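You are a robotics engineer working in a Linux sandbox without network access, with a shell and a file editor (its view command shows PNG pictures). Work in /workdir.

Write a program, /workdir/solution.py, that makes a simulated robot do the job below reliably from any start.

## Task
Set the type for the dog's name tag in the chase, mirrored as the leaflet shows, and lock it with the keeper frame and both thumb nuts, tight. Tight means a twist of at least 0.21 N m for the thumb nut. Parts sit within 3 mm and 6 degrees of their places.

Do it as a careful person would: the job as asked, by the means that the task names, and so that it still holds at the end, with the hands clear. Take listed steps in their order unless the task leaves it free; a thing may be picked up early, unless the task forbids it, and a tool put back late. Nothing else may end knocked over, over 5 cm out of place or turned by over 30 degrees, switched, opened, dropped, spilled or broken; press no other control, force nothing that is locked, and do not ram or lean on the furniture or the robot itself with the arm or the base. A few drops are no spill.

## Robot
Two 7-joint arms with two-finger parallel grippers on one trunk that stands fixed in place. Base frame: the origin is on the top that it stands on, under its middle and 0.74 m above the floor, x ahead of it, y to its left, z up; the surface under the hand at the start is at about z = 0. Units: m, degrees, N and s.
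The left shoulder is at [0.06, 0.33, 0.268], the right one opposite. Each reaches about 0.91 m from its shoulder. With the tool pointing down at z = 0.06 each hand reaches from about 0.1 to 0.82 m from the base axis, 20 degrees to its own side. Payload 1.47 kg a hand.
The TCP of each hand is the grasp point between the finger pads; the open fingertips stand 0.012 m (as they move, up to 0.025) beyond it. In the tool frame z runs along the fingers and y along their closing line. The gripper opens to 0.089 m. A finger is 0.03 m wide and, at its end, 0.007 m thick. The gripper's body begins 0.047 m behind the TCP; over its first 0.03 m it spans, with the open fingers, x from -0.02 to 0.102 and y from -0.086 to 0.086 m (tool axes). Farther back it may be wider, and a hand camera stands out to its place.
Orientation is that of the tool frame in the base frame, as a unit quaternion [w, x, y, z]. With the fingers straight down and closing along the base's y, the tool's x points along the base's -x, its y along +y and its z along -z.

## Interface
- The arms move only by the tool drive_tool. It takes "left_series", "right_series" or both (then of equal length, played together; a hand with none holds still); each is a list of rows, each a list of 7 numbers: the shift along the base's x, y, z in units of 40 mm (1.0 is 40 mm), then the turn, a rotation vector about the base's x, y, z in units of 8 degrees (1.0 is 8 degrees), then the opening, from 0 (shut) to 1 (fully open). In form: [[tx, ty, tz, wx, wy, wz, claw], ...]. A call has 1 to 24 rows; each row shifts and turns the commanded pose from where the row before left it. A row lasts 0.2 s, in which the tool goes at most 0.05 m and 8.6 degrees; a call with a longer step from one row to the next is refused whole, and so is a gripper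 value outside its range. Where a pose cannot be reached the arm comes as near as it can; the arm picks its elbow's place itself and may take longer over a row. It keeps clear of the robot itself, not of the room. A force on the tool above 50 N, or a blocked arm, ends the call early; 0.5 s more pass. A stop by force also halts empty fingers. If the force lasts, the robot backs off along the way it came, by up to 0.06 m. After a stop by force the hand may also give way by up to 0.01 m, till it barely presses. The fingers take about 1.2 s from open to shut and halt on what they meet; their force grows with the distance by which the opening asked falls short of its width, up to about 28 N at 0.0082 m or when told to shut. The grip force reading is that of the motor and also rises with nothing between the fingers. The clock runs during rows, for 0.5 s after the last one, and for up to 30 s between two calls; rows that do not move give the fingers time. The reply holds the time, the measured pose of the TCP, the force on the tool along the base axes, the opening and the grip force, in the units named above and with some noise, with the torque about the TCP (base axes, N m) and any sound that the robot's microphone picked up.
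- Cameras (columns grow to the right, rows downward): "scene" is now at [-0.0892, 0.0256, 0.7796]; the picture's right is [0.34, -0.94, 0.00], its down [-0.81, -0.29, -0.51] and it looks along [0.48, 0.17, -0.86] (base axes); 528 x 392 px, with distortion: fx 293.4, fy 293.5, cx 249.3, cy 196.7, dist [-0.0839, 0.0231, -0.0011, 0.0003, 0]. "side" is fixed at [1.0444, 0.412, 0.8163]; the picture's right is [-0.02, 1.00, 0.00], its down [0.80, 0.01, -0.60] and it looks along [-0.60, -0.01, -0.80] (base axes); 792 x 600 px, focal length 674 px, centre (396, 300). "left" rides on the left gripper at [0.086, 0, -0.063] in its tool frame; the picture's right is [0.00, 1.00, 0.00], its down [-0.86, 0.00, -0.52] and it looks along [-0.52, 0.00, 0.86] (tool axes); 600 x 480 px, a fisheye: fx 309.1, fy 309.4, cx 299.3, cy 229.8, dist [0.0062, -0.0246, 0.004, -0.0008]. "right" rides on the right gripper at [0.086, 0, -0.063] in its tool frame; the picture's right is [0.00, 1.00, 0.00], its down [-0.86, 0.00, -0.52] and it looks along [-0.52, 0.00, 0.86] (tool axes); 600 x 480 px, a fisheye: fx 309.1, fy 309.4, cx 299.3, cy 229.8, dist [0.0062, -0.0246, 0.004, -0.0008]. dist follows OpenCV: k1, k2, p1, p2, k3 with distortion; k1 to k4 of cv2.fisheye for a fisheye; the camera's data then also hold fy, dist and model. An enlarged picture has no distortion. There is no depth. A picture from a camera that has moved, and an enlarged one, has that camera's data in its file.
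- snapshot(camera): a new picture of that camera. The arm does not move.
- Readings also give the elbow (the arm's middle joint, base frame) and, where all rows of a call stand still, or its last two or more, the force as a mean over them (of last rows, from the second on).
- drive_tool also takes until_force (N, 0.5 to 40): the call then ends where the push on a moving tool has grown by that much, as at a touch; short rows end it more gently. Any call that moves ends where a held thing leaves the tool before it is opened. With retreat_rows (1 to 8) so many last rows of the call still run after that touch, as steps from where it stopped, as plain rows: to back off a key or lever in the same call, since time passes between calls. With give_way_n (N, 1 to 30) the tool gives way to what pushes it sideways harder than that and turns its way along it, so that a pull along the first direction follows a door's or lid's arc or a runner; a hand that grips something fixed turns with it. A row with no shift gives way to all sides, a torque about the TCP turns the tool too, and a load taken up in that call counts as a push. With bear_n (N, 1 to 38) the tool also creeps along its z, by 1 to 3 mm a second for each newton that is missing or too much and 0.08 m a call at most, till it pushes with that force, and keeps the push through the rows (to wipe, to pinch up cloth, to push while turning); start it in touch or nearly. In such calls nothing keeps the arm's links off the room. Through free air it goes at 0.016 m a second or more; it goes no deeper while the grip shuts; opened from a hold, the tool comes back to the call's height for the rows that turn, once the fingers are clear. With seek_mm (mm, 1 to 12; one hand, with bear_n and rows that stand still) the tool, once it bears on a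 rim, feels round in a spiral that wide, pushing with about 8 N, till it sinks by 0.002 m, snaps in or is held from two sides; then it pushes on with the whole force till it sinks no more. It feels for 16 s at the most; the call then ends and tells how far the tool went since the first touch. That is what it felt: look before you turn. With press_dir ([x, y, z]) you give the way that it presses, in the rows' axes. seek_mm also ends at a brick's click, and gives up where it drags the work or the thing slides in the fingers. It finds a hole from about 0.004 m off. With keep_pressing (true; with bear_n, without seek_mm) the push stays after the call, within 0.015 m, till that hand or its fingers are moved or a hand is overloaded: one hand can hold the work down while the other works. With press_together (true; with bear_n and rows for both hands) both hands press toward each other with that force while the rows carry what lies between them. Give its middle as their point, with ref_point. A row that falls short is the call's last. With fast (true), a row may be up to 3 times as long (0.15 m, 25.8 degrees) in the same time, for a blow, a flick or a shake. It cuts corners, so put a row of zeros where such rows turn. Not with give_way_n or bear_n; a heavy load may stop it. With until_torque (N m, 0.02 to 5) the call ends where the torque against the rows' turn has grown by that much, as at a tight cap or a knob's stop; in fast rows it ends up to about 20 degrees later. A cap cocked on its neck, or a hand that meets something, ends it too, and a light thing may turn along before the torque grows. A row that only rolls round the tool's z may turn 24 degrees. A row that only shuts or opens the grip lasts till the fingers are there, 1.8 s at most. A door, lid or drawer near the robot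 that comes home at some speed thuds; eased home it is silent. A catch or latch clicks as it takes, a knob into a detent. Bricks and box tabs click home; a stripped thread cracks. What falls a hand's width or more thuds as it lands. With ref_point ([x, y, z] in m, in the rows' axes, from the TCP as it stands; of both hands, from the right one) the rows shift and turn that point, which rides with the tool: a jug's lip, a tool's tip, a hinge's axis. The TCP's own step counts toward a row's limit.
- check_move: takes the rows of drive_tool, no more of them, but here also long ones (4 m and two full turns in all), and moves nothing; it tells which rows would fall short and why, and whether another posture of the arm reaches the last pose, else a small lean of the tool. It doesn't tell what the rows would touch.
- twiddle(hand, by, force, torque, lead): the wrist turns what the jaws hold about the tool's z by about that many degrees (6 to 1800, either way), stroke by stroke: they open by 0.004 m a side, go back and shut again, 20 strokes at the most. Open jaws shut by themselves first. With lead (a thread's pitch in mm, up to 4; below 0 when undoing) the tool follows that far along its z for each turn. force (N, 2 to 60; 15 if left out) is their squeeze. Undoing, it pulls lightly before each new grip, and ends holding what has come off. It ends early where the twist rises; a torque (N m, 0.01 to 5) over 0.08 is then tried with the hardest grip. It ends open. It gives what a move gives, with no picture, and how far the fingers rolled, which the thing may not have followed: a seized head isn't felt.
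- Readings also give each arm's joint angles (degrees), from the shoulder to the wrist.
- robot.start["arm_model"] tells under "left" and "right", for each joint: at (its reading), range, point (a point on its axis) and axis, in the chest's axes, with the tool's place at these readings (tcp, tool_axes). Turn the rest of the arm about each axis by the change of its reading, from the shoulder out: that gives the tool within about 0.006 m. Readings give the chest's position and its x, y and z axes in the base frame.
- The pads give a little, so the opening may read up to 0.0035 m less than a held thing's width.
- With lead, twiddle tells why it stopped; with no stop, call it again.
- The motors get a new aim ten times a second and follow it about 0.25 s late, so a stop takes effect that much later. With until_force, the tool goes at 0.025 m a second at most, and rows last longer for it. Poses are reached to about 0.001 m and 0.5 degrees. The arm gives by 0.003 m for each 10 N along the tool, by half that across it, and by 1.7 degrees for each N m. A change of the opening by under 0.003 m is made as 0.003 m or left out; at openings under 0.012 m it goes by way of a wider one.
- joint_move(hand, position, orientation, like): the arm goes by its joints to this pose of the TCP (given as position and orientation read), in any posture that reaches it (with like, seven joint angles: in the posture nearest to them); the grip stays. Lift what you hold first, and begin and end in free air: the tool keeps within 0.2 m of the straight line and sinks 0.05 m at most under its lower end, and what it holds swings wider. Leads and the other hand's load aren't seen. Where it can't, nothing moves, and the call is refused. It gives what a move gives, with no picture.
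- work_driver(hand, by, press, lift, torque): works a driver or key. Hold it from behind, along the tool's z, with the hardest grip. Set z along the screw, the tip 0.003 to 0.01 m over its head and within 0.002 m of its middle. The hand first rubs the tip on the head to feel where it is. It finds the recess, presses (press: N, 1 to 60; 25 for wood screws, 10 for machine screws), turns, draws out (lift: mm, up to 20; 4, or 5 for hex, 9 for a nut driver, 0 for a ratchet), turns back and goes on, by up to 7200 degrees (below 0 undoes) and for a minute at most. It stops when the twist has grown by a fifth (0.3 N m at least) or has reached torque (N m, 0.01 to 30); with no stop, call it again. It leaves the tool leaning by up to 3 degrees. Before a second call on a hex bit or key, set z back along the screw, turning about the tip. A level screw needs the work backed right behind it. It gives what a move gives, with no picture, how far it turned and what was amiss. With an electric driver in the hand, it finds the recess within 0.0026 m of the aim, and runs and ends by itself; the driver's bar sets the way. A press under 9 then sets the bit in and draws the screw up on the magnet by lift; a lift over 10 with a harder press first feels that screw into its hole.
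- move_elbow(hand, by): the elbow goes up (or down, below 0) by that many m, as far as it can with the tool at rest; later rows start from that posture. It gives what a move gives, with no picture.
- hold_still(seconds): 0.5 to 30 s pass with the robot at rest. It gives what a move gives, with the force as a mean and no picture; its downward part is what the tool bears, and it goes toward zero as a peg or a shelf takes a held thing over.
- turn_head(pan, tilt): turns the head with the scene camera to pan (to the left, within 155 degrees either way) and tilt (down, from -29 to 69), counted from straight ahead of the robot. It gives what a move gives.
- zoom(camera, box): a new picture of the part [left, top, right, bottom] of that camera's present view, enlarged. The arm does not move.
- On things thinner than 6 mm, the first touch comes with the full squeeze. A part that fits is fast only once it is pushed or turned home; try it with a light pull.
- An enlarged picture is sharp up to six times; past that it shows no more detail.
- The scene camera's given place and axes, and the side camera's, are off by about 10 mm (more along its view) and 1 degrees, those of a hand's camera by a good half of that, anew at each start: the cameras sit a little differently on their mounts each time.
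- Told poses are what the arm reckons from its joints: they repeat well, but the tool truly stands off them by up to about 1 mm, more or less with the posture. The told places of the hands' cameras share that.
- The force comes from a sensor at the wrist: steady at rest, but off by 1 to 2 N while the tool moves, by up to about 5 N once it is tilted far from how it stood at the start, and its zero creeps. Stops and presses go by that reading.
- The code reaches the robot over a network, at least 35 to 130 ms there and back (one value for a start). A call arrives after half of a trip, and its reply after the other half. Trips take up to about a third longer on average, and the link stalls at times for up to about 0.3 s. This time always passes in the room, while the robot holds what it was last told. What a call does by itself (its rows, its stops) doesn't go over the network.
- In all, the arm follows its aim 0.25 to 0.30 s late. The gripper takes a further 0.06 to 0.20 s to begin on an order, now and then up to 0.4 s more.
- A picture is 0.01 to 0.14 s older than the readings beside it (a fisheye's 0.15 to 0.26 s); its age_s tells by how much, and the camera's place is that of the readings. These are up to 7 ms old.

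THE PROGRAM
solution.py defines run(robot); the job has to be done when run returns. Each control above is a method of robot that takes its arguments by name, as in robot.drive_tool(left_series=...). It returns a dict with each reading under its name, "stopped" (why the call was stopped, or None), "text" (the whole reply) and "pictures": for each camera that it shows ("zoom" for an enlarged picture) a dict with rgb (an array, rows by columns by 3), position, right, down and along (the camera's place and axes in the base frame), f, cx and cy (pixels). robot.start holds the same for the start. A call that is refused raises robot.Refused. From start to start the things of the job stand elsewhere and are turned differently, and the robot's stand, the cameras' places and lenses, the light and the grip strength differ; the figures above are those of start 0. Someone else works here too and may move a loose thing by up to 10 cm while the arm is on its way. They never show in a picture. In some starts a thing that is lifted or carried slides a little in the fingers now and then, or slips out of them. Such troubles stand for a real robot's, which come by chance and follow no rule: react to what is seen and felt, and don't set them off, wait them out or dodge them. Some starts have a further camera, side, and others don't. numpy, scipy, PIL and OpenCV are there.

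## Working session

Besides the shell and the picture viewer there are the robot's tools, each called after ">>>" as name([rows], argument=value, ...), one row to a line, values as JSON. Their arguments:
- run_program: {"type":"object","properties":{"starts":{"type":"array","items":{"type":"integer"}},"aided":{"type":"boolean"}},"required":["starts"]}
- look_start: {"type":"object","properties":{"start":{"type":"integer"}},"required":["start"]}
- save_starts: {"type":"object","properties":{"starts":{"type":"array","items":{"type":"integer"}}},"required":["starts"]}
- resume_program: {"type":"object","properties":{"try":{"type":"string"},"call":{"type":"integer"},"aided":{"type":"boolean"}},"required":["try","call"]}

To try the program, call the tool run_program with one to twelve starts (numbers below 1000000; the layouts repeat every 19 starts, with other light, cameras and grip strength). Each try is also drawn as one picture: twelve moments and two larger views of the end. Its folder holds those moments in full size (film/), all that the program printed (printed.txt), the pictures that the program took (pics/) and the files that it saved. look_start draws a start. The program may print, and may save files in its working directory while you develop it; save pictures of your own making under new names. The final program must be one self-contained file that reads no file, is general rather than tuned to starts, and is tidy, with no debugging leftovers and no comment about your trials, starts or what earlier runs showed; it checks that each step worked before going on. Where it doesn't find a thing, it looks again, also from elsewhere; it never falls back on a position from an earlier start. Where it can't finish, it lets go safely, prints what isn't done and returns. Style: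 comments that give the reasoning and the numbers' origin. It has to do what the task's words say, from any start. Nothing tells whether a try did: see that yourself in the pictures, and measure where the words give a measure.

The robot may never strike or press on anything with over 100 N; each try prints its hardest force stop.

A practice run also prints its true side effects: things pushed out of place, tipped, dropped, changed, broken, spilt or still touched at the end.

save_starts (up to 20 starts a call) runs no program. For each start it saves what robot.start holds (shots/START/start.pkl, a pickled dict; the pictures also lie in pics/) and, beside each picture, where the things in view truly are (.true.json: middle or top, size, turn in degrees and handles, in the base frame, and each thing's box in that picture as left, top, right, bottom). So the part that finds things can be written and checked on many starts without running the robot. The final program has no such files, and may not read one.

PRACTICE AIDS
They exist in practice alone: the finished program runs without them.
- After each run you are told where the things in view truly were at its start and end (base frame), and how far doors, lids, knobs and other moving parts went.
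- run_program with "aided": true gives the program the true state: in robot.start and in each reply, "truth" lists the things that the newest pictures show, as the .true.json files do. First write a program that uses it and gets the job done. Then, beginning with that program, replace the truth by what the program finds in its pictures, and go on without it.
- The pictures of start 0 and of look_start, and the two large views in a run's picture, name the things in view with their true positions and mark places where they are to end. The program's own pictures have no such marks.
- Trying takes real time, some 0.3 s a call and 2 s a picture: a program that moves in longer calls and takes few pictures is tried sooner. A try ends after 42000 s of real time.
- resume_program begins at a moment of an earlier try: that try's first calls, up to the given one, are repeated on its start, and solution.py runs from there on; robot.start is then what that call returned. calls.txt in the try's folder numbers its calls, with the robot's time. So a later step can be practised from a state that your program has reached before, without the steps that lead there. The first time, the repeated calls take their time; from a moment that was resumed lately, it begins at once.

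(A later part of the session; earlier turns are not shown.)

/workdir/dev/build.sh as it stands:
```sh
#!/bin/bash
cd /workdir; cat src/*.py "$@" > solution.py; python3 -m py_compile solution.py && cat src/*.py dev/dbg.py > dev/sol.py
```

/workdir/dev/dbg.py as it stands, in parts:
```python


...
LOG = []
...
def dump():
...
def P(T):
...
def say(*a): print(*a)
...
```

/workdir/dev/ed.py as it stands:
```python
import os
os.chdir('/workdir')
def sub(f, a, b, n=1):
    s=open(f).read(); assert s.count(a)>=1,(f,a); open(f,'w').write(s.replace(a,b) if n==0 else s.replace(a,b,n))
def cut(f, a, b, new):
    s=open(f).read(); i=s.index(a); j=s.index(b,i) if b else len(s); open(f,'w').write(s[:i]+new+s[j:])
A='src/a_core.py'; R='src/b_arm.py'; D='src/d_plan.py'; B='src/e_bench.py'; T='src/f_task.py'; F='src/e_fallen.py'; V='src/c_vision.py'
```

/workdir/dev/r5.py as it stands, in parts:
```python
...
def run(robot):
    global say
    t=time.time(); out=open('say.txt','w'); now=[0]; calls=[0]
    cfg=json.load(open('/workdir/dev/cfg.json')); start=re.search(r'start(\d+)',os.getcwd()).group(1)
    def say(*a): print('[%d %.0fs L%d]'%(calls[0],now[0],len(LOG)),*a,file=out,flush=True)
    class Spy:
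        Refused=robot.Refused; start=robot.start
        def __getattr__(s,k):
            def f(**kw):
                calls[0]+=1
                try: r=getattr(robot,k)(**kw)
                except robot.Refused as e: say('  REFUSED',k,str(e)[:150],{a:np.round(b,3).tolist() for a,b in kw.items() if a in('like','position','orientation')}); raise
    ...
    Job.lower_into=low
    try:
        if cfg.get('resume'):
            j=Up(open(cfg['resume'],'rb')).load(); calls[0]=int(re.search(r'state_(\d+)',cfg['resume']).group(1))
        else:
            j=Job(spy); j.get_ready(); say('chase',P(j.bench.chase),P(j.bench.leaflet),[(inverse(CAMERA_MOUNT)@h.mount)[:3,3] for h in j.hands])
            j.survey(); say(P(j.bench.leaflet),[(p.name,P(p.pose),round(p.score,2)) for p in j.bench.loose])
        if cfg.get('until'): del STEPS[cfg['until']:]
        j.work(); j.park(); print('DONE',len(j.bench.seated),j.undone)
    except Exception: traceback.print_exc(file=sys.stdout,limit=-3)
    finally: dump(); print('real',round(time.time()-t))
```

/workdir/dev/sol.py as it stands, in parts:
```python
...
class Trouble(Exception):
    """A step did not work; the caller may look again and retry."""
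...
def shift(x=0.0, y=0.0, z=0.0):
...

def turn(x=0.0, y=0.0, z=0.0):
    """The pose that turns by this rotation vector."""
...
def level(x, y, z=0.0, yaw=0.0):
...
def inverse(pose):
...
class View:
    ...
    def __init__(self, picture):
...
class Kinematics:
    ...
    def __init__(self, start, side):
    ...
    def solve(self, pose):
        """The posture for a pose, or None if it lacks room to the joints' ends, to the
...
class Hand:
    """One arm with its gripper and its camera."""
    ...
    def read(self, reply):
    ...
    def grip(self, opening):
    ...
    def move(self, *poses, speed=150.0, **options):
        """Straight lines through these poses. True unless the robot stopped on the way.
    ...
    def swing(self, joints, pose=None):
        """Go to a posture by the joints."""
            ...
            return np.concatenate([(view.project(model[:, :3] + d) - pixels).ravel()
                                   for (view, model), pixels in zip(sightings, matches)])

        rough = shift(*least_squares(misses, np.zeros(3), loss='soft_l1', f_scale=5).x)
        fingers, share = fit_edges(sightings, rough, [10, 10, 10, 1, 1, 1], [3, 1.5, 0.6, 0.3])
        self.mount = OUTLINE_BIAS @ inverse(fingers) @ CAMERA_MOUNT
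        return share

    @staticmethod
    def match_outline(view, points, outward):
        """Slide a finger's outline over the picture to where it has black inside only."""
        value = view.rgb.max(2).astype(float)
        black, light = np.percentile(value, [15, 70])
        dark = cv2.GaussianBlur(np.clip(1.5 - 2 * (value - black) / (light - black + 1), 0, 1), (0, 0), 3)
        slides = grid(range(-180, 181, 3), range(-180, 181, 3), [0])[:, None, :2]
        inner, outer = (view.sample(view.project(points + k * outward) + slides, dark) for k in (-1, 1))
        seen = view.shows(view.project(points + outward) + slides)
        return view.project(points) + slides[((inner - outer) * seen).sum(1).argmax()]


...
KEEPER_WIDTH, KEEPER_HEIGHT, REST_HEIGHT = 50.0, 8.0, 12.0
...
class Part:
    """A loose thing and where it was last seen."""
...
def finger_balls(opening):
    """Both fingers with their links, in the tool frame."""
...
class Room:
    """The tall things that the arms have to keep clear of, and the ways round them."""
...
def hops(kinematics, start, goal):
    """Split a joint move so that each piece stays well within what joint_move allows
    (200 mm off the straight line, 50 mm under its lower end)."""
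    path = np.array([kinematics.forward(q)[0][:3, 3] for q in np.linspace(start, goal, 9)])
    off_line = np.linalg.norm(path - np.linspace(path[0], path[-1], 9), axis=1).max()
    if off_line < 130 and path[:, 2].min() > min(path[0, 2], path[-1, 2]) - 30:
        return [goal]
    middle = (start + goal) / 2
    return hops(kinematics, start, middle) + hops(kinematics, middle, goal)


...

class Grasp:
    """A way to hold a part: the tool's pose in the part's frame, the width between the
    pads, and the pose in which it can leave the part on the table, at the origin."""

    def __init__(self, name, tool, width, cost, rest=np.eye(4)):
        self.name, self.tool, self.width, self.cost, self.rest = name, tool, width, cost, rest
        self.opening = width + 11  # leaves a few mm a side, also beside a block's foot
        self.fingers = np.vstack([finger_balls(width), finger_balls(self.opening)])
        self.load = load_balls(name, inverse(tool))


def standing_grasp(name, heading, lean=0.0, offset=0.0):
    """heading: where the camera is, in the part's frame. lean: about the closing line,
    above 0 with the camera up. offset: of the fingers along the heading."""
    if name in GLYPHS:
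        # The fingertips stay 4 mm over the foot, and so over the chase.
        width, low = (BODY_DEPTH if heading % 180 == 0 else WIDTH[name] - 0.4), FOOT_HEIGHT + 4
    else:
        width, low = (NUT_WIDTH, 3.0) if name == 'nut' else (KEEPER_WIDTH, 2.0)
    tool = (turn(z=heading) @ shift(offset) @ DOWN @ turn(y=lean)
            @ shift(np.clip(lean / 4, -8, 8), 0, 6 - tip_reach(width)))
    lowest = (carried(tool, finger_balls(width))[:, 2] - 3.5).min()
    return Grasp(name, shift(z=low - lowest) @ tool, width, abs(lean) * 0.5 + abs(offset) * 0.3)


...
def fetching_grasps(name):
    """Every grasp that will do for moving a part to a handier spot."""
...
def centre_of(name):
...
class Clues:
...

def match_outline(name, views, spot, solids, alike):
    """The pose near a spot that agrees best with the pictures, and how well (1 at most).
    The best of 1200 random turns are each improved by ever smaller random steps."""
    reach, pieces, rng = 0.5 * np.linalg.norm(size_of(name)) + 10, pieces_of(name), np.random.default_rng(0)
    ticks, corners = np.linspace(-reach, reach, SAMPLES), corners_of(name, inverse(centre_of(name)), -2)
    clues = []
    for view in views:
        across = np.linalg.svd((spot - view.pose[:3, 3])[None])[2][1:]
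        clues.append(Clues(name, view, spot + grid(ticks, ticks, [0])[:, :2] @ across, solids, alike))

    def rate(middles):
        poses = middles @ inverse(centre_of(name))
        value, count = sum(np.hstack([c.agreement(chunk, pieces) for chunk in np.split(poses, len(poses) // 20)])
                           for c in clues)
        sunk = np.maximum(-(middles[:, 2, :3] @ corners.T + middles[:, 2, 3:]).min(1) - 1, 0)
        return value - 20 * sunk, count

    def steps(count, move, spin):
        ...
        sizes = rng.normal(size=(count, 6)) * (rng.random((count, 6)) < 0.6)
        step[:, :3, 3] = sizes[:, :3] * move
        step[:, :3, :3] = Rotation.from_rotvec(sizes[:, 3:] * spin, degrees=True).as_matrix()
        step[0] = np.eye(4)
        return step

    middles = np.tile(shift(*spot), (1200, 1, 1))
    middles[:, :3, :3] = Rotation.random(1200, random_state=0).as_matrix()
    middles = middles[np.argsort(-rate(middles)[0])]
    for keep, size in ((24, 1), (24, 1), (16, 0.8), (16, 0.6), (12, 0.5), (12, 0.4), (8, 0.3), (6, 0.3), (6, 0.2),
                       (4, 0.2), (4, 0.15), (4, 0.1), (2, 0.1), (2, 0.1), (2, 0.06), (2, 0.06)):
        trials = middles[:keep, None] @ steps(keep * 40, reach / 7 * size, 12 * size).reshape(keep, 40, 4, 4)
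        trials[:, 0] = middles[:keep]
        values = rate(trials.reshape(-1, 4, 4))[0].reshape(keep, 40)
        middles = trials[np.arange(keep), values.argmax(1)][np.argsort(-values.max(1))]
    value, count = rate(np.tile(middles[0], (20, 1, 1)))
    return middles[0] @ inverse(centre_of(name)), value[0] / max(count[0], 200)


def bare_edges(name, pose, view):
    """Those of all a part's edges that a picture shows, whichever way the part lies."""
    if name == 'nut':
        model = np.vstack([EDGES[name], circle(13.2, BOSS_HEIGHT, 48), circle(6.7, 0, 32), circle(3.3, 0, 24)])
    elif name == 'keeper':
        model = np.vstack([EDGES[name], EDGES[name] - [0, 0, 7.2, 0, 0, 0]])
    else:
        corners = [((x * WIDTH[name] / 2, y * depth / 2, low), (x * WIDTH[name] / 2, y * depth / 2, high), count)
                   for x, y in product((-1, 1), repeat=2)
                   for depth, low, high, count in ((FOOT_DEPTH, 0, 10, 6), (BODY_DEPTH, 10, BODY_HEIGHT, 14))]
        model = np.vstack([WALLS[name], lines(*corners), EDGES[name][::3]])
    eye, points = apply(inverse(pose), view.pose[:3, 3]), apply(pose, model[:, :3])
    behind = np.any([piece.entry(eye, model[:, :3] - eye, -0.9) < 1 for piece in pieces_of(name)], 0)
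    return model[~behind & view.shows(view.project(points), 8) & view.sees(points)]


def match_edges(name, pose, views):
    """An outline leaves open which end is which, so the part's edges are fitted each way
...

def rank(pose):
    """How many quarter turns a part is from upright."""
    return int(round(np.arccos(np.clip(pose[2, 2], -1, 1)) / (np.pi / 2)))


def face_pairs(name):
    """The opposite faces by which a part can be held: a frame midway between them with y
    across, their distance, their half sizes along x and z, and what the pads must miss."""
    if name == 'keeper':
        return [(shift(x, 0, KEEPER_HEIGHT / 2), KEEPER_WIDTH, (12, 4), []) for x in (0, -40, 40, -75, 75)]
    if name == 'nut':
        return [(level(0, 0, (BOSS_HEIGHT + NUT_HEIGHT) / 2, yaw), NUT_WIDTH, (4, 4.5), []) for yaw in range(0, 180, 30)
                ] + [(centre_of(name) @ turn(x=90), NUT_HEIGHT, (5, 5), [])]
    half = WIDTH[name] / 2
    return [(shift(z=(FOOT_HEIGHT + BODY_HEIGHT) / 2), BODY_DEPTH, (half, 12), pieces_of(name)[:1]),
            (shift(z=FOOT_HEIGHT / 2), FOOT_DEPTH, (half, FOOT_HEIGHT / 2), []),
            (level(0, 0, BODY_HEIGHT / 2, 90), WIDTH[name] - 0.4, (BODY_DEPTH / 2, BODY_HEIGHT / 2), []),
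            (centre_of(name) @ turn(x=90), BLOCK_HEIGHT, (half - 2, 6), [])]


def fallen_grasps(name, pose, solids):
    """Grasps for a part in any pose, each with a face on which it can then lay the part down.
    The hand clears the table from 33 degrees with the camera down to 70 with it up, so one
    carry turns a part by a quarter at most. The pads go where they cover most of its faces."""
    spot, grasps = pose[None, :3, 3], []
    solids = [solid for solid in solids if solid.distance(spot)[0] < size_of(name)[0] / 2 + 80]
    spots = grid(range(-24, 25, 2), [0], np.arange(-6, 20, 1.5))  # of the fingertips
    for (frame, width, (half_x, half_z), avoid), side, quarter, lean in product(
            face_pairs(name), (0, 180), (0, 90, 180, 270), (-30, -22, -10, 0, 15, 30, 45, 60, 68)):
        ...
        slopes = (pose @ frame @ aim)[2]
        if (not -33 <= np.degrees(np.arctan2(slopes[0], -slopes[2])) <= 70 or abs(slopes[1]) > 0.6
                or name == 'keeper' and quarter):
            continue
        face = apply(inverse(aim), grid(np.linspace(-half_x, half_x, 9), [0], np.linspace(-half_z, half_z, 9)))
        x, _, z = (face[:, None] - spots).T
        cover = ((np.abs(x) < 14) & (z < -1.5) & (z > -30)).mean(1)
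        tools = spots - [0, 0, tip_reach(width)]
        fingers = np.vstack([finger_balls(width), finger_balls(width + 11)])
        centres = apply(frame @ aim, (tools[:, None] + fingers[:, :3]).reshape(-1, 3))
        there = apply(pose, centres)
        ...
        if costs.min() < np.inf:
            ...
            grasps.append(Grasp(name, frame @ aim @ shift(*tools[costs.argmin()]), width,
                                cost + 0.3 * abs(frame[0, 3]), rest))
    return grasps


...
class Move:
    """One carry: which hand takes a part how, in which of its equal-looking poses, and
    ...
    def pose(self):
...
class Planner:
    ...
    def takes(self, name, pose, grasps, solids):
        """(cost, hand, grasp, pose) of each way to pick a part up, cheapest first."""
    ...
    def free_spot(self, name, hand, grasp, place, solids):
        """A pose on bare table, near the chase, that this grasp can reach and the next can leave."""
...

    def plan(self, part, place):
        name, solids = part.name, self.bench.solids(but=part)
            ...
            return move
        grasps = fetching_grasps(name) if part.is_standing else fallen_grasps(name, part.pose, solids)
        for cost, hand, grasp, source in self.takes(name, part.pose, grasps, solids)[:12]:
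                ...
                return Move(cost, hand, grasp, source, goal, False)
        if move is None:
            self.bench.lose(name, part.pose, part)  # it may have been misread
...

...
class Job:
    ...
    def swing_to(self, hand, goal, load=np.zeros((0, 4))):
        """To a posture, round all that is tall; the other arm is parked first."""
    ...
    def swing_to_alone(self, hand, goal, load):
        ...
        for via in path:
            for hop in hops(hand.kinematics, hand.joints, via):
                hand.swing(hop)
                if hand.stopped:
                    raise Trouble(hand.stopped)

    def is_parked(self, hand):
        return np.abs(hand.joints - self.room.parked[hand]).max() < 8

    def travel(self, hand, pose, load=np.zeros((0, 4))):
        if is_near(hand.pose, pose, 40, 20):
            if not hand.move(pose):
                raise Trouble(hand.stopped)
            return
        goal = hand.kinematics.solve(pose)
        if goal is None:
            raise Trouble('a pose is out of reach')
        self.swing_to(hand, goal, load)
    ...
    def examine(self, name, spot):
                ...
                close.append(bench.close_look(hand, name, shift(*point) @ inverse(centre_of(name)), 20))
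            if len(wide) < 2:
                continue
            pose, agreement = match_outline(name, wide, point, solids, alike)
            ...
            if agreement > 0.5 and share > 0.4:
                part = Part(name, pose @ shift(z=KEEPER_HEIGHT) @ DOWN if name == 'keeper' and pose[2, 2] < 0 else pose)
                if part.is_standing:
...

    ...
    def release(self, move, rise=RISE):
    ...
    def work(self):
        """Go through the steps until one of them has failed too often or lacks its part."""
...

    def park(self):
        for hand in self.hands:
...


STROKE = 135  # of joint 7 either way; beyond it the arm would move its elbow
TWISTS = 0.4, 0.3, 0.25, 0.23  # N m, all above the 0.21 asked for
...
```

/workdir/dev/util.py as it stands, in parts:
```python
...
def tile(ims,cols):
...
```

View /workdir/dev/v.png

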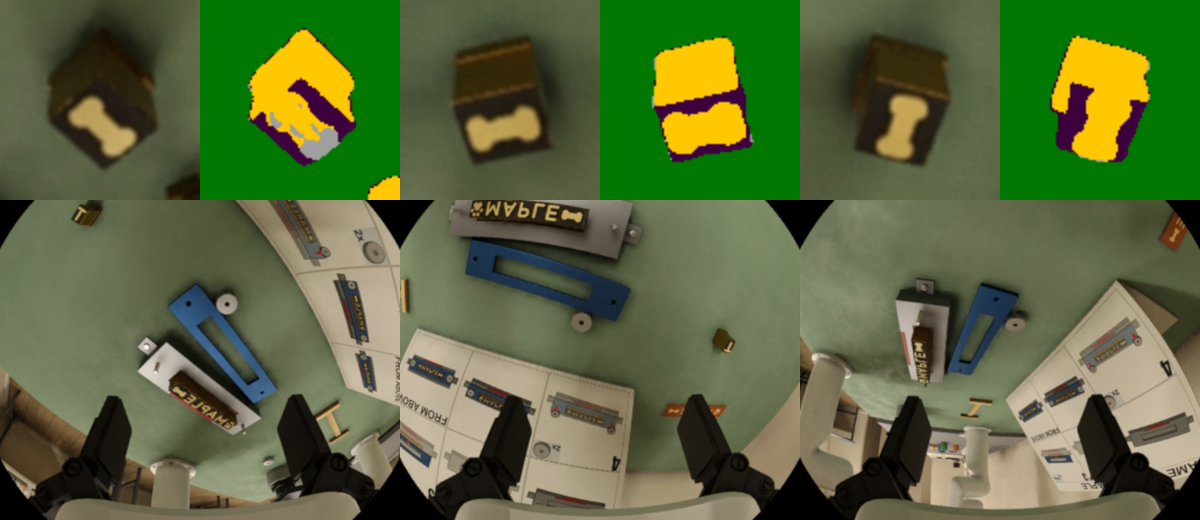

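```bash
cd /workdir/dev; python3 - <<'EOF'
from ed import *
# locate = outline search + edges + final agreement
s=open(F).read()
i=s.index('def match_outline('); j=s.index('def bare_edges('); k=s.index('def rank(')
outline,edges=s[i:j],s[j:k]
outline=outline.replace('''def match_outline(name, views, spot, solids, alike):
    """The pose near a spot that agrees best with the pictures, and how well (1 at most).
    The best of 1200 random turns are each improved by ever smaller random steps."""''','''def locate(name, views, close_views, spot, solids, alike):
    """The pose of a part near a spot, or None if it is not there. Of 1200 random turns, those
    whose outlines agree best with the pictures are improved by ever smaller random steps."""''')
outline=outline.replace('''    middles = middles[np.argsort(-rate(middles)[0])]
''','''    middles[:, 2, 3] = np.maximum(spot[2], (middles[:, 2, :3] @ corners.T).max(1))
    middles = middles[np.argsort(-rate(middles)[0])]
''')
outline=outline.replace('''    value, count = rate(np.tile(middles[0], (20, 1, 1)))
    return middles[0] @ inverse(centre_of(name)), value[0] / max(count[0], 200)
''','''    pose, share = match_edges(name, middles[0] @ inverse(centre_of(name)), close_views)
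    (value,), (count,) = rate((pose @ centre_of(name))[None])
    say('  suspect', spot, (pose @ centre_of(name))[:3, 3], pose[:3, 2], round(value / max(count, 200), 2), round(share, 2))
    # Right poses score 0.6 to 0.95 by the outline and over 0.5 by the edges.
    return pose if value > 0.45 * max(count, 200) and share > 0.4 else None
''').replace("np.split(poses, len(poses) // 20)","np.array_split(poses, len(poses) // 20 + 1)")
open(F,'w').write(s[:i]+edges+outline+s[k:])
cut(T,"            if len(wide) < 2:\n                continue","                part = Part(name, pose @","""            pose = locate(name, wide, close, point, solids, alike) if len(wide) > 1 else None
            if pose is not None:
""")
# narrower openings and the keeper's rails
sub(D,"def __init__(self, name, tool, width, cost, rest=np.eye(4)):","def __init__(self, name, tool, width, cost, spare=SPARE, rest=np.eye(4)):")
sub(D,"        self.opening = width + 11  # leaves a few mm a side, also beside a block's foot\n","        self.opening = width + spare\n")
sub(D,"class Grasp:","SPARE = 11  # fingers opened this much wider than a part pass a block's foot by 3 mm\n\n\nclass Grasp:")
sub(D,"def standing_grasp(name, heading, lean=0.0, offset=0.0):","def standing_grasp(name, heading, lean=0.0, offset=0.0, spare=SPARE):")
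sub(D,"abs(lean) * 0.5 + abs(offset) * 0.3)","abs(lean) * 0.5 + abs(offset) * 0.3, spare)")
sub(F,"def fallen_grasps(name, pose, solids):","def fallen_grasps(name, pose, solids, spare=SPARE):")
sub(F,"finger_balls(width + 11)","finger_balls(width + spare)")
sub(F,"cost + 0.3 * abs(frame[0, 3]), rest))","cost + 0.3 * abs(frame[0, 3]) + abs(frame[1, 3]), spare, rest))")
sub(F,"""        return [(shift(x, 0, KEEPER_HEIGHT / 2), KEEPER_WIDTH, (12, 4), []) for x in (0, -40, 40, -75, 75)]
""","""        return [(shift(x, 0, KEEPER_HEIGHT / 2), KEEPER_WIDTH, (12, 4), []) for x in (0, -40, 40, -75, 75)
                ] + [(shift(x, y, KEEPER_HEIGHT / 2), 13.2, (12, 4), []) for x in (0, -40, 40) for y in (-18.4, 18.4)]  # its rails
""")
cut(T,"        grasps = fetching_grasps(name) if part.is_standing","        if move is None:","""        for grasps in self.choices(part, solids):
            for cost, hand, grasp, source in self.takes(name, part.pose, grasps, solids)[:12]:
                if move and cost > move.cost - 50:
                    return move
                goal = self.free_spot(name, hand, grasp, place, solids)
                if goal is not None:
                    return Move(cost, hand, grasp, source, goal, False)
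""")
sub(T,"    def plan(self, part, place):",'''    @staticmethod
    def choices(part, solids):
        """Yields lists of grasps for moving a part aside; the last has the fingers barely open."""
        if part.is_standing:
            yield fetching_grasps(part.name)
        for spare in (SPARE, 5):
            yield fallen_grasps(part.name, part.pose, solids, spare)

    def plan(self, part, place):''')
sub(D,"def standing_grasp(name, heading, lean=0.0, offset=0.0, spare=SPARE):","def standing_grasp(name, heading, lean=0.0, offset=0.0):")
sub(D,"abs(lean) * 0.5 + abs(offset) * 0.3, spare)","abs(lean) * 0.5 + abs(offset) * 0.3)")
EOF
cat > r8.py <<'EOF'
def run(robot):
    H=[Hand(robot,s) for s in ('left','right')]; room=Room(H); h=H[1]
    for x in H: x.move(shift(z=340-x.pose[2,3])@x.pose)
    for x in H: x.swing(room.parked[x])
    g=standing_grasp('L',0); t=level(384,133,0,118)@g.tool
    if h.kinematics.solve(t) is None: t=t@turn(z=180)
    h.grip(40); h.swing(h.kinematics.solve(shift(z=250)@t)); h.move(t); h.grip(0); print(h.opening); h.move(shift(z=100)@t)
    a=np.array([71,22.9,0,103.48,0,53.62,-128.8]); q=np.array([74.98,41.43,0,96.9,-127.08,35.56,145.11])
    for f in (0,1,0,.5,1,0):
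        try: h.swing(a+(q-a)*f); print(f,h.joints,P(h.pose),h.opening)
        except robot.Refused as e: print(f,e)
    k=robot.joint_move
    for j7 in (50,90,145):
        try: h.swing(np.r_[a[:6],j7]); print(j7,h.joints); h.swing(a)
        except robot.Refused as e: print(j7,e)
EOF
cd ..; dev/build.sh dev/dbg.py dev/r8.py
```

```text
(no output)
```

>>> run_program(starts=[0], aided=true)

```text
start 0: the program ran to its end; ended at 60 s after 23 calls; force stops 0; side effects: die type l is still touched; picture: runs/038_start0/film.png
truly, at the start (base frame, m): paw block middle [0.753, 0.35, 0.018], turned 110.0 degrees; letter m block middle [0.779, 0.409, 0.018], turned 174.0 degrees; letter a block middle [0.565, 0.561, 0.018], turned 38.0 degrees; letter p block middle [0.698, 0.575, 0.018], turned 64.0 degrees; letter l block middle [0.384, 0.133, 0.018], turned 118.0 degrees; letter e block middle [0.527, 0.322, 0.018], turned -17.0 degrees; bone block middle [0.503, 0.364, 0.018], turned 32.0 degrees; keeper frame middle [0.227, -0.079, 0.016], turned -139.0 degrees; thumb nut middle [0.517, 0.222, 0.007], turned 59.0 degrees; thumb nut middle [0.099, 0.073, 0.007], turned 13.0 degrees; leaflet middle [0.575, 0.018, 0.133], turned -138.0 degrees; letter t block middle [0.646, 0.396, 0.018], turned -133.0 degrees; frame rest middle [0.227, -0.079, 0.006], turned -139.0 degrees
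truly, at the end (base frame, m): paw block middle [0.753, 0.35, 0.018], turned 110.0 degrees; letter m block middle [0.779, 0.409, 0.018], turned 174.0 degrees; letter a block middle [0.565, 0.561, 0.018], turned 38.0 degrees; letter p block middle [0.698, 0.575, 0.018], turned 64.0 degrees; letter l block middle [0.242, 0.199, 0.11], turned -160.0 degrees; letter e block middle [0.527, 0.322, 0.018], turned -17.0 degrees; bone block middle [0.503, 0.364, 0.018], turned 32.0 degrees; keeper frame middle [0.227, -0.079, 0.016], turned -139.0 degrees; thumb nut middle [0.517, 0.222, 0.007], turned 59.0 degrees; thumb nut middle [0.099, 0.073, 0.007], turned 13.0 degrees; frame rest middle [0.227, -0.079, 0.006], turned -139.0 degrees; leaflet middle [0.575, 0.018, 0.133], turned -138.0 degrees
21.9
0 [  67.9   22.9    3.4  103.5   -1.7   53.6 -127.5] (242.8 199.7 129.9 -160.4) 21.9
1 it found no way there; nothing moved
0 [  67.9   22.9    3.4  103.5   -1.7   53.6 -127.4] (242.9 199.6 129.9 -160.5) 21.9
0.5 [ 72.9  32.1   0.  100.4 -63.8  44.3   8.2] (349.2 249.7 120.7 108.3) 21.9
1 [  75.7   41.5   -1.    96.7 -126.6   34.9  145.1] (309.4 346.9 98.0 45.3) 21.9
0 it found no way there; nothing moved
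50 [ 70.   22.9   1.1 103.5  -0.7  53.7  50.3]
90 [ 70.3  22.9   0.8 103.6  -0.4  53.5  90. ]
145 [ 72.1  22.8  -1.3 103.6   0.7  53.5 144.2]
```

```bash
cd /workdir/dev; python3 - <<'EOF'
from ed import *
cut(T,"            for hop in hops(hand.kinematics, hand.joints, via):","    def is_parked",'''            for hop in hops(hand.kinematics, hand.joints, via):
                self.hop(hand, hop)

    def hop(self, hand, goal, halvings=2):
        """With a load, the robot refuses some long turns of the wrist but takes their halves."""
        try:
            hand.swing(goal)
        except self.robot.Refused:
            if not halvings:
                raise
            for joints in (hand.joints + goal) / 2, goal:
                self.hop(hand, joints, halvings - 1)
        if hand.stopped:
            raise Trouble(hand.stopped)

''')
sub(D,"    if off_line < 130 and path[:, 2].min() > min(path[0, 2], path[-1, 2]) - 30:","    if off_line < 130 and path[:, 2].min() > min(path[0, 2], path[-1, 2]) - 30 and abs(goal - start)[4] < 70:")
cut(T,"    def park(self):","STROKE = 135",'''    def let_go(self):
        """Lower what is still held straight down till it touches, and open."""
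        move = self.move
        if move and move.is_gripped:
            move.hand.move(shift(z=-move.pose[2, 3] - 15) @ move.hand.pose, until_force=4)
            self.release(move)

    def park(self):
        for hand in self.hands:
            self.swing_to(hand, self.room.parked[hand])

    def finish(self):
        """Leave with empty hands, however far the job got."""
        for action in self.recover, self.let_go, self.park:
            try:
                action()
            except (Trouble, self.robot.Refused) as trouble:
                print(f'while clearing up: {trouble}')


''')
sub('dev/r5.py',"j.work(); j.park();","j.work(); j.finish();")
import json
json.dump({"drops":{"39":[[4,"low",0],[7,"hover",10],[7,"mid",5,0,60],[8,"hover",25],[9,"mid",50,0,-90],[9,"low",0]]}},open('dev/cfg.json','w'))
EOF
cd ..; dev/build.sh dev/dbg.py dev/r5.py
```

```text
(no output)
```

>>> run_program(starts=[39])

```text
start 39: the program ran to its end; ended at 5695 s after 3122 calls; force stops 0; side effects: none; picture: runs/039_start39/film.png
truly, at the start (base frame, m): paw block middle [0.343, -0.068, 0.018], turned -165.0 degrees; letter m block middle [0.046, -0.074, 0.018], turned -105.0 degrees; letter a block middle [0.193, 0.033, 0.018], turned -21.0 degrees; letter p block middle [-0.071, 0.071, 0.018], turned 97.0 degrees; letter l block middle [0.102, -0.215, 0.018], turned -108.0 degrees; letter e block middle [-0.002, 0.091, 0.018], turned -114.0 degrees; bone block middle [0.158, -0.255, 0.018], turned 29.0 degrees; keeper frame middle [0.527, -0.349, 0.016], turned -37.0 degrees; thumb nut middle [0.317, -0.126, 0.007], turned -177.0 degrees; thumb nut middle [0.427, -0.187, 0.007], turned 126.0 degrees; leaflet middle [0.532, -0.02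, 0.133], turned -43.0 degrees; frame rest middle [0.527, -0.349, 0.006], turned -37.0 degrees
truly, at the end (base frame, m): paw block middle [0.288, -0.243, 0.03], turned -45.0 degrees; letter m block middle [0.273, -0.227, 0.03], turned -45.0 degrees; letter a block middle [0.259, -0.213, 0.03], turned -45.0 degrees; letter p block middle [0.246, -0.2, 0.03], turned -45.0 degrees; letter l block middle [0.235, -0.189, 0.03], turned -45.0 degrees; letter e block middle [0.225, -0.179, 0.03], turned -45.0 degrees; bone block middle [0.21, -0.164, 0.03], turned -45.0 degrees; keeper frame middle [0.248, -0.204, 0.026], turned -45.0 degrees; thumb nut middle [0.31, 0.039, 0.014], turned 47.0 degrees; thumb nut middle [0.179, -0.133, 0.037], turned -71.0 degrees
P: the P has slid far in the fingers
A: dropped on purpose
keeper: dropped on purpose
nut: dropped on purpose
DONE 9 []
real 6704
```

```bash
cd /workdir; grep -n -B6 -A12 "slid far" runs/039_start39/say.txt | cut -c1-150 | head -24; echo ...; grep -v "tracked\|ADV\|chase (\|at grasp\|ways\|  in True\|slid True\|stroke\|stud\|set " runs/039_start39/say.txt | sed -n '/DROP \[4/,$p' | cut -c1-160 | head -52
```

```text
56-[244 277s L46]   set L (0.0 -0.6 0.0 0.3) 0.96
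57-[244 277s L46] ADV 3  
58-[253 290s L50] P left [ 8.6   0.   38.57  0.   -0.   -1.   21.7 ] 58 True (245.4 -200.1 12.0 -44.8) [0. 0. 1.]
59-[255 295s L51]   at grasp (-71.1 70.4 0.0 97.0) (-71.3 70.5 0.1 96.9) 0.98
60-[258 298s L52]   gripped 22.0 (0.5 0.2 0.2 -0.7) 0.98
61-[263 309s L53]   tracked [ 0.    0.91  0.    0.   -0.    1.57] 0.44
62:[263 309s L53]   TROUBLE the P has slid far in the fingers
63-[263 309s L53] ADV 3  
64-[263 309s L53]   recover 22.0 (253.7 -209.7 113.3 -43.7)
65-[269 324s L53]   down True [-0.3  -0.05 -0.84] [-0.2 -0.1  0. ]
66-[276 338s L54]   set bone (0.4 0.3 0.0 0.1) 1.0
67-[277 338s L55]   set E (0.3 0.1 0.0 0.2) 0.78
68-[278 338s L56]   set L (0.2 -0.3 0.0 0.2) 1.0
69-[278 338s L56] ADV 3  
70-[285 351s L58] P left [ 8.6   0.   38.57  0.   -0.   -1.   21.7 ] 58 True (245.4 -200.1 12.0 -44.8) [0. 0. 1.]
71-[287 355s L59]   at grasp (-70.3 71.9 0.0 97.9) (-70.6 71.7 -0.2 97.7) 0.95
72-[290 358s L60]   gripped 22.0 (0.2 0.1 -0.2 -0.1) 0.93
73-[295 369s L61]   tracked [-0.   -0.13 -1.33 -0.    0.   -0.18] 0.64
74-[296 369s L62]   chase (248.9 -204.3 22.2 -45.0)
...
[327 406s L75]   DROP [4, 'low', 0]
[330 411s L75]   TROUBLE dropped on purpose
[330 411s L75]   recover 22.0 (265.7 -221.1 65.6 -44.8)
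[334 419s L75]   down True [-0.37 -0.46 14.49] [0.1 0.6 0.4]
[360 460s L84]   suspect [191.07  30.14   6.  ] [194.05  31.87  17.29] [0. 0. 1.] 0.72 0.65
[374 489s L90] A left [ 7.6   0.   38.57  0.   -0.   -1.   21.7 ] 30 True (258.1 -212.8 12.0 -44.8) [0. 0. 1.]
[379 497s L92]   gripped 22.0 (0.5 0.0 0.7 -0.2) 0.98
[391 510s L98]   in False (-0.3 -1.0 -0.9 0.4) [0.02 0.81 0.38]
[392 512s L98]   slid False (-1.1 -0.6 -1.3 0.4)
[407 535s L103] M left [ 0.   14.77 40.85 -0.   -0.71 -0.71 20.6 ] 43 False (365.3 -164.2 0.0 75.2) [0. 0. 1.]
[412 546s L105]   gripped 20.8 (0.1 -0.4 0.3 0.3) 0.99
[419 564s L105]   down True [-0.14 -0.86 -1.17] [0.6 0.3 0.9]
[429 578s L107] M right [ 6.6  -0.   38.57  0.    0.   -1.   21.7 ] 29 True (272.3 -226.9 12.0 -44.8) [0. 0. 1.]
[434 586s L109]   gripped 22.0 (0.0 0.1 -0.3 0.0) 1.0
[447 605s L115]   slid False (-0.4 0.9 1.2 -0.4)
[457 617s L118] paw left [ 6.1   0.   38.57  0.   -0.   -1.   21.7 ] 29 True (287.6 -242.0 12.0 -44.8) [0. 0. 1.]
[462 625s L120]   gripped 22.0 (-0.1 0.1 0.6 0.1) 0.97
[485 657s L129] keeper right [ 0.    0.   24.59  0.   -0.   -1.   50.  ] 0 False (248.0 29.9 0.0 105.2) [0. 0. 1.]
[490 672s L131]   gripped 50.0 (-0.8 -0.1 -0.4 -0.1) 0.89
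[496 686s L131]   down True [-0.04 -0.37  1.28] [ 0.  -0.1 -1.8]
[506 699s L133] keeper left [ 0.    0.   24.59  0.   -0.   -1.   50.  ] 36 True (248.7 -203.4 22.0 -44.8) [0. 0. 1.]
[511 710s L135]   gripped 50.0 (-0.2 0.0 0.1 -0.1) 0.95
[515 718s L135]   DROP [7, 'hover', 10]
[518 723s L135]   TROUBLE dropped on purpose
[518 723s L135]   recover 0.0 (247.7 -199.5 111.8 -45.0)
[540 760s L144]   suspect [ 215.57 -167.33   27.  ] [ 247.71 -203.52   25.85] [0. 0. 1.] 0.87 0.91
[546 772s L146] nut left [ 0.    0.   27.76  0.   -0.   -1.   28.  ] 15 True (178.0 -133.1 30.0 -4.8) [0. 0. 1.]
[551 780s L148]   gripped 28.0 (-0.2 0.0 0.1 0.0) 1.0
[555 788s L148]   DROP [8, 'hover', 25]
[558 793s L148]   TROUBLE dropped on purpose
[558 793s L148]   recover 0.0 (184.0 -138.5 125.7 -2.3)
[580 827s L155]   REFUSED joint_move it found no way there; nothing moved {'position': [-0.027, -0.281, 0.113], 'orientation': [0.216, 0.0, 0.976, -0.0], 'like'
[582 829s L155]   REFUSED joint_move it found no way there; nothing moved {'position': [-0.027, -0.281, 0.113], 'orientation': [0.216, 0.0, 0.976, -0.0], 'like'
[583 829s L155]   REFUSED joint_move it found no way there; nothing moved {'position': [-0.026, -0.275, 0.113], 'orientation': [0.217, 0.064, 0.974, -0.014], 'l
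[583 829s L155]   suspect [  25.28 -280.74   55.  ] [  -0.19 -267.     64.52] [-0.84  0.35  0.42] 0.99 0.33
[598 864s L161]   suspect [303.18  19.26  48.  ] [312.14  40.25  19.32] [-0.66  0.66  0.36] 0.29 0.38
[610 897s L167]   suspect [  85.28 -280.74   55.  ] [  78.58 -268.06   84.21] [0.61 0.79 0.01] 0.89 0.2
[634 957s L176]   suspect [ 105.04 -280.81   55.  ] [  96.91 -294.05   70.5 ] [-0.79 -0.59 -0.13] 0.44 0.21
[646 987s L182]   suspect [ 117.67 -312.39   48.  ] [ 119.78 -312.55   33.81] [0.8  0.18 0.57] 0.46 0.35
[658 1022s L188]   suspect [ 111.36 -347.13   27.  ] [ 119.36 -345.39   34.1 ] [ 0.85 -0.23  0.48] 0.53 0.27
[963 1218s L191]   REFUSED joint_move it found no way there; nothing moved {'position': [0.149, -0.283, 0.113], 'orientation': [0.0, 0.976, 0.0, -0.216], 'like'
[965 1220s L191]   REFUSED joint_move it found no way there; nothing moved {'position': [0.149, -0.283, 0.113], 'orientation': [0.0, 0.976, 0.0, -0.216], 'like'
[967 1221s L191]   REFUSED joint_move it found no way there; nothing moved {'position': [0.149, -0.283, 0.113], 'orientation': [0.0, 0.976, 0.0, -0.216], 'like'
[975 1227s L195]   suspect [  96.32 -282.63   55.  ] [  87.97 -256.1    77.85] [0.43 0.73 0.54] 0.37 0.22
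[984 1250s L199]   REFUSED joint_move it found no way there; nothing moved {'position': [0.158, -0.341, 0.113], 'orientation': [-0.056, 0.943, -0.253, -0.209], 
[986 1252s L199]   REFUSED joint_move it found no way there; nothing moved {'position': [0.158, -0.341, 0.113], 'orientation': [-0.056, 0.943, -0.253, -0.209], 
[988 1253s L199]   REFUSED joint_move it found no way there; nothing moved {'position': [0.158, -0.341, 0.113], 'orientation': [-0.056, 0.943, -0.253, -0.209], 
[988 1253s L199]   suspect [ 112.11 -314.21   34.  ] [ 119.43 -302.02   43.88] [-0.59 -0.35 -0.73] 0.4 0.24
[989 1253s L199]   REFUSED joint_move it found no way there; nothing moved {'position': [0.107, -0.25, 0.113], 'orientation': [0.056, 0.943, 0.253, -0.209], 'li
[990 1253s L199]   REFUSED joint_move it found no way there; nothing moved {'position': [0.14, -0.28, 0.113], 'orientation': [0.02, 0.972, 0.094, -0.213], 'like
[992 1270s L199]   REFUSED joint_move it found no way there; nothing moved {'position': [0.14, -0.28, 0.113], 'orientation': [0.02, 0.972, 0.094, -0.213], 'like
[1000 1276s L203]   suspect [  61.58 -276.32   27.  ] [  74.88 -249.42   56.18] [0.07 0.8  0.6 ] 0.53 0.24
```

```bash
cd /workdir; wc -l src/*.py; cat dev/cfg.json; ls runs | tail -5
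```

```text
   247 src/a_core.py
   203 src/b_arm.py
   297 src/c_vision.py
   277 src/d_plan.py
   218 src/e_bench.py
   208 src/e_fallen.py
   676 src/f_task.py
  2126 total
{"drops": {"39": [[4, "low", 0], [7, "hover", 10], [7, "mid", 5, 0, 60], [8, "hover", 25], [9, "mid", 50, 0, -90], [9, "low", 0]]}}035_start38
036_start38
037_start38
038_start0
039_start39
```

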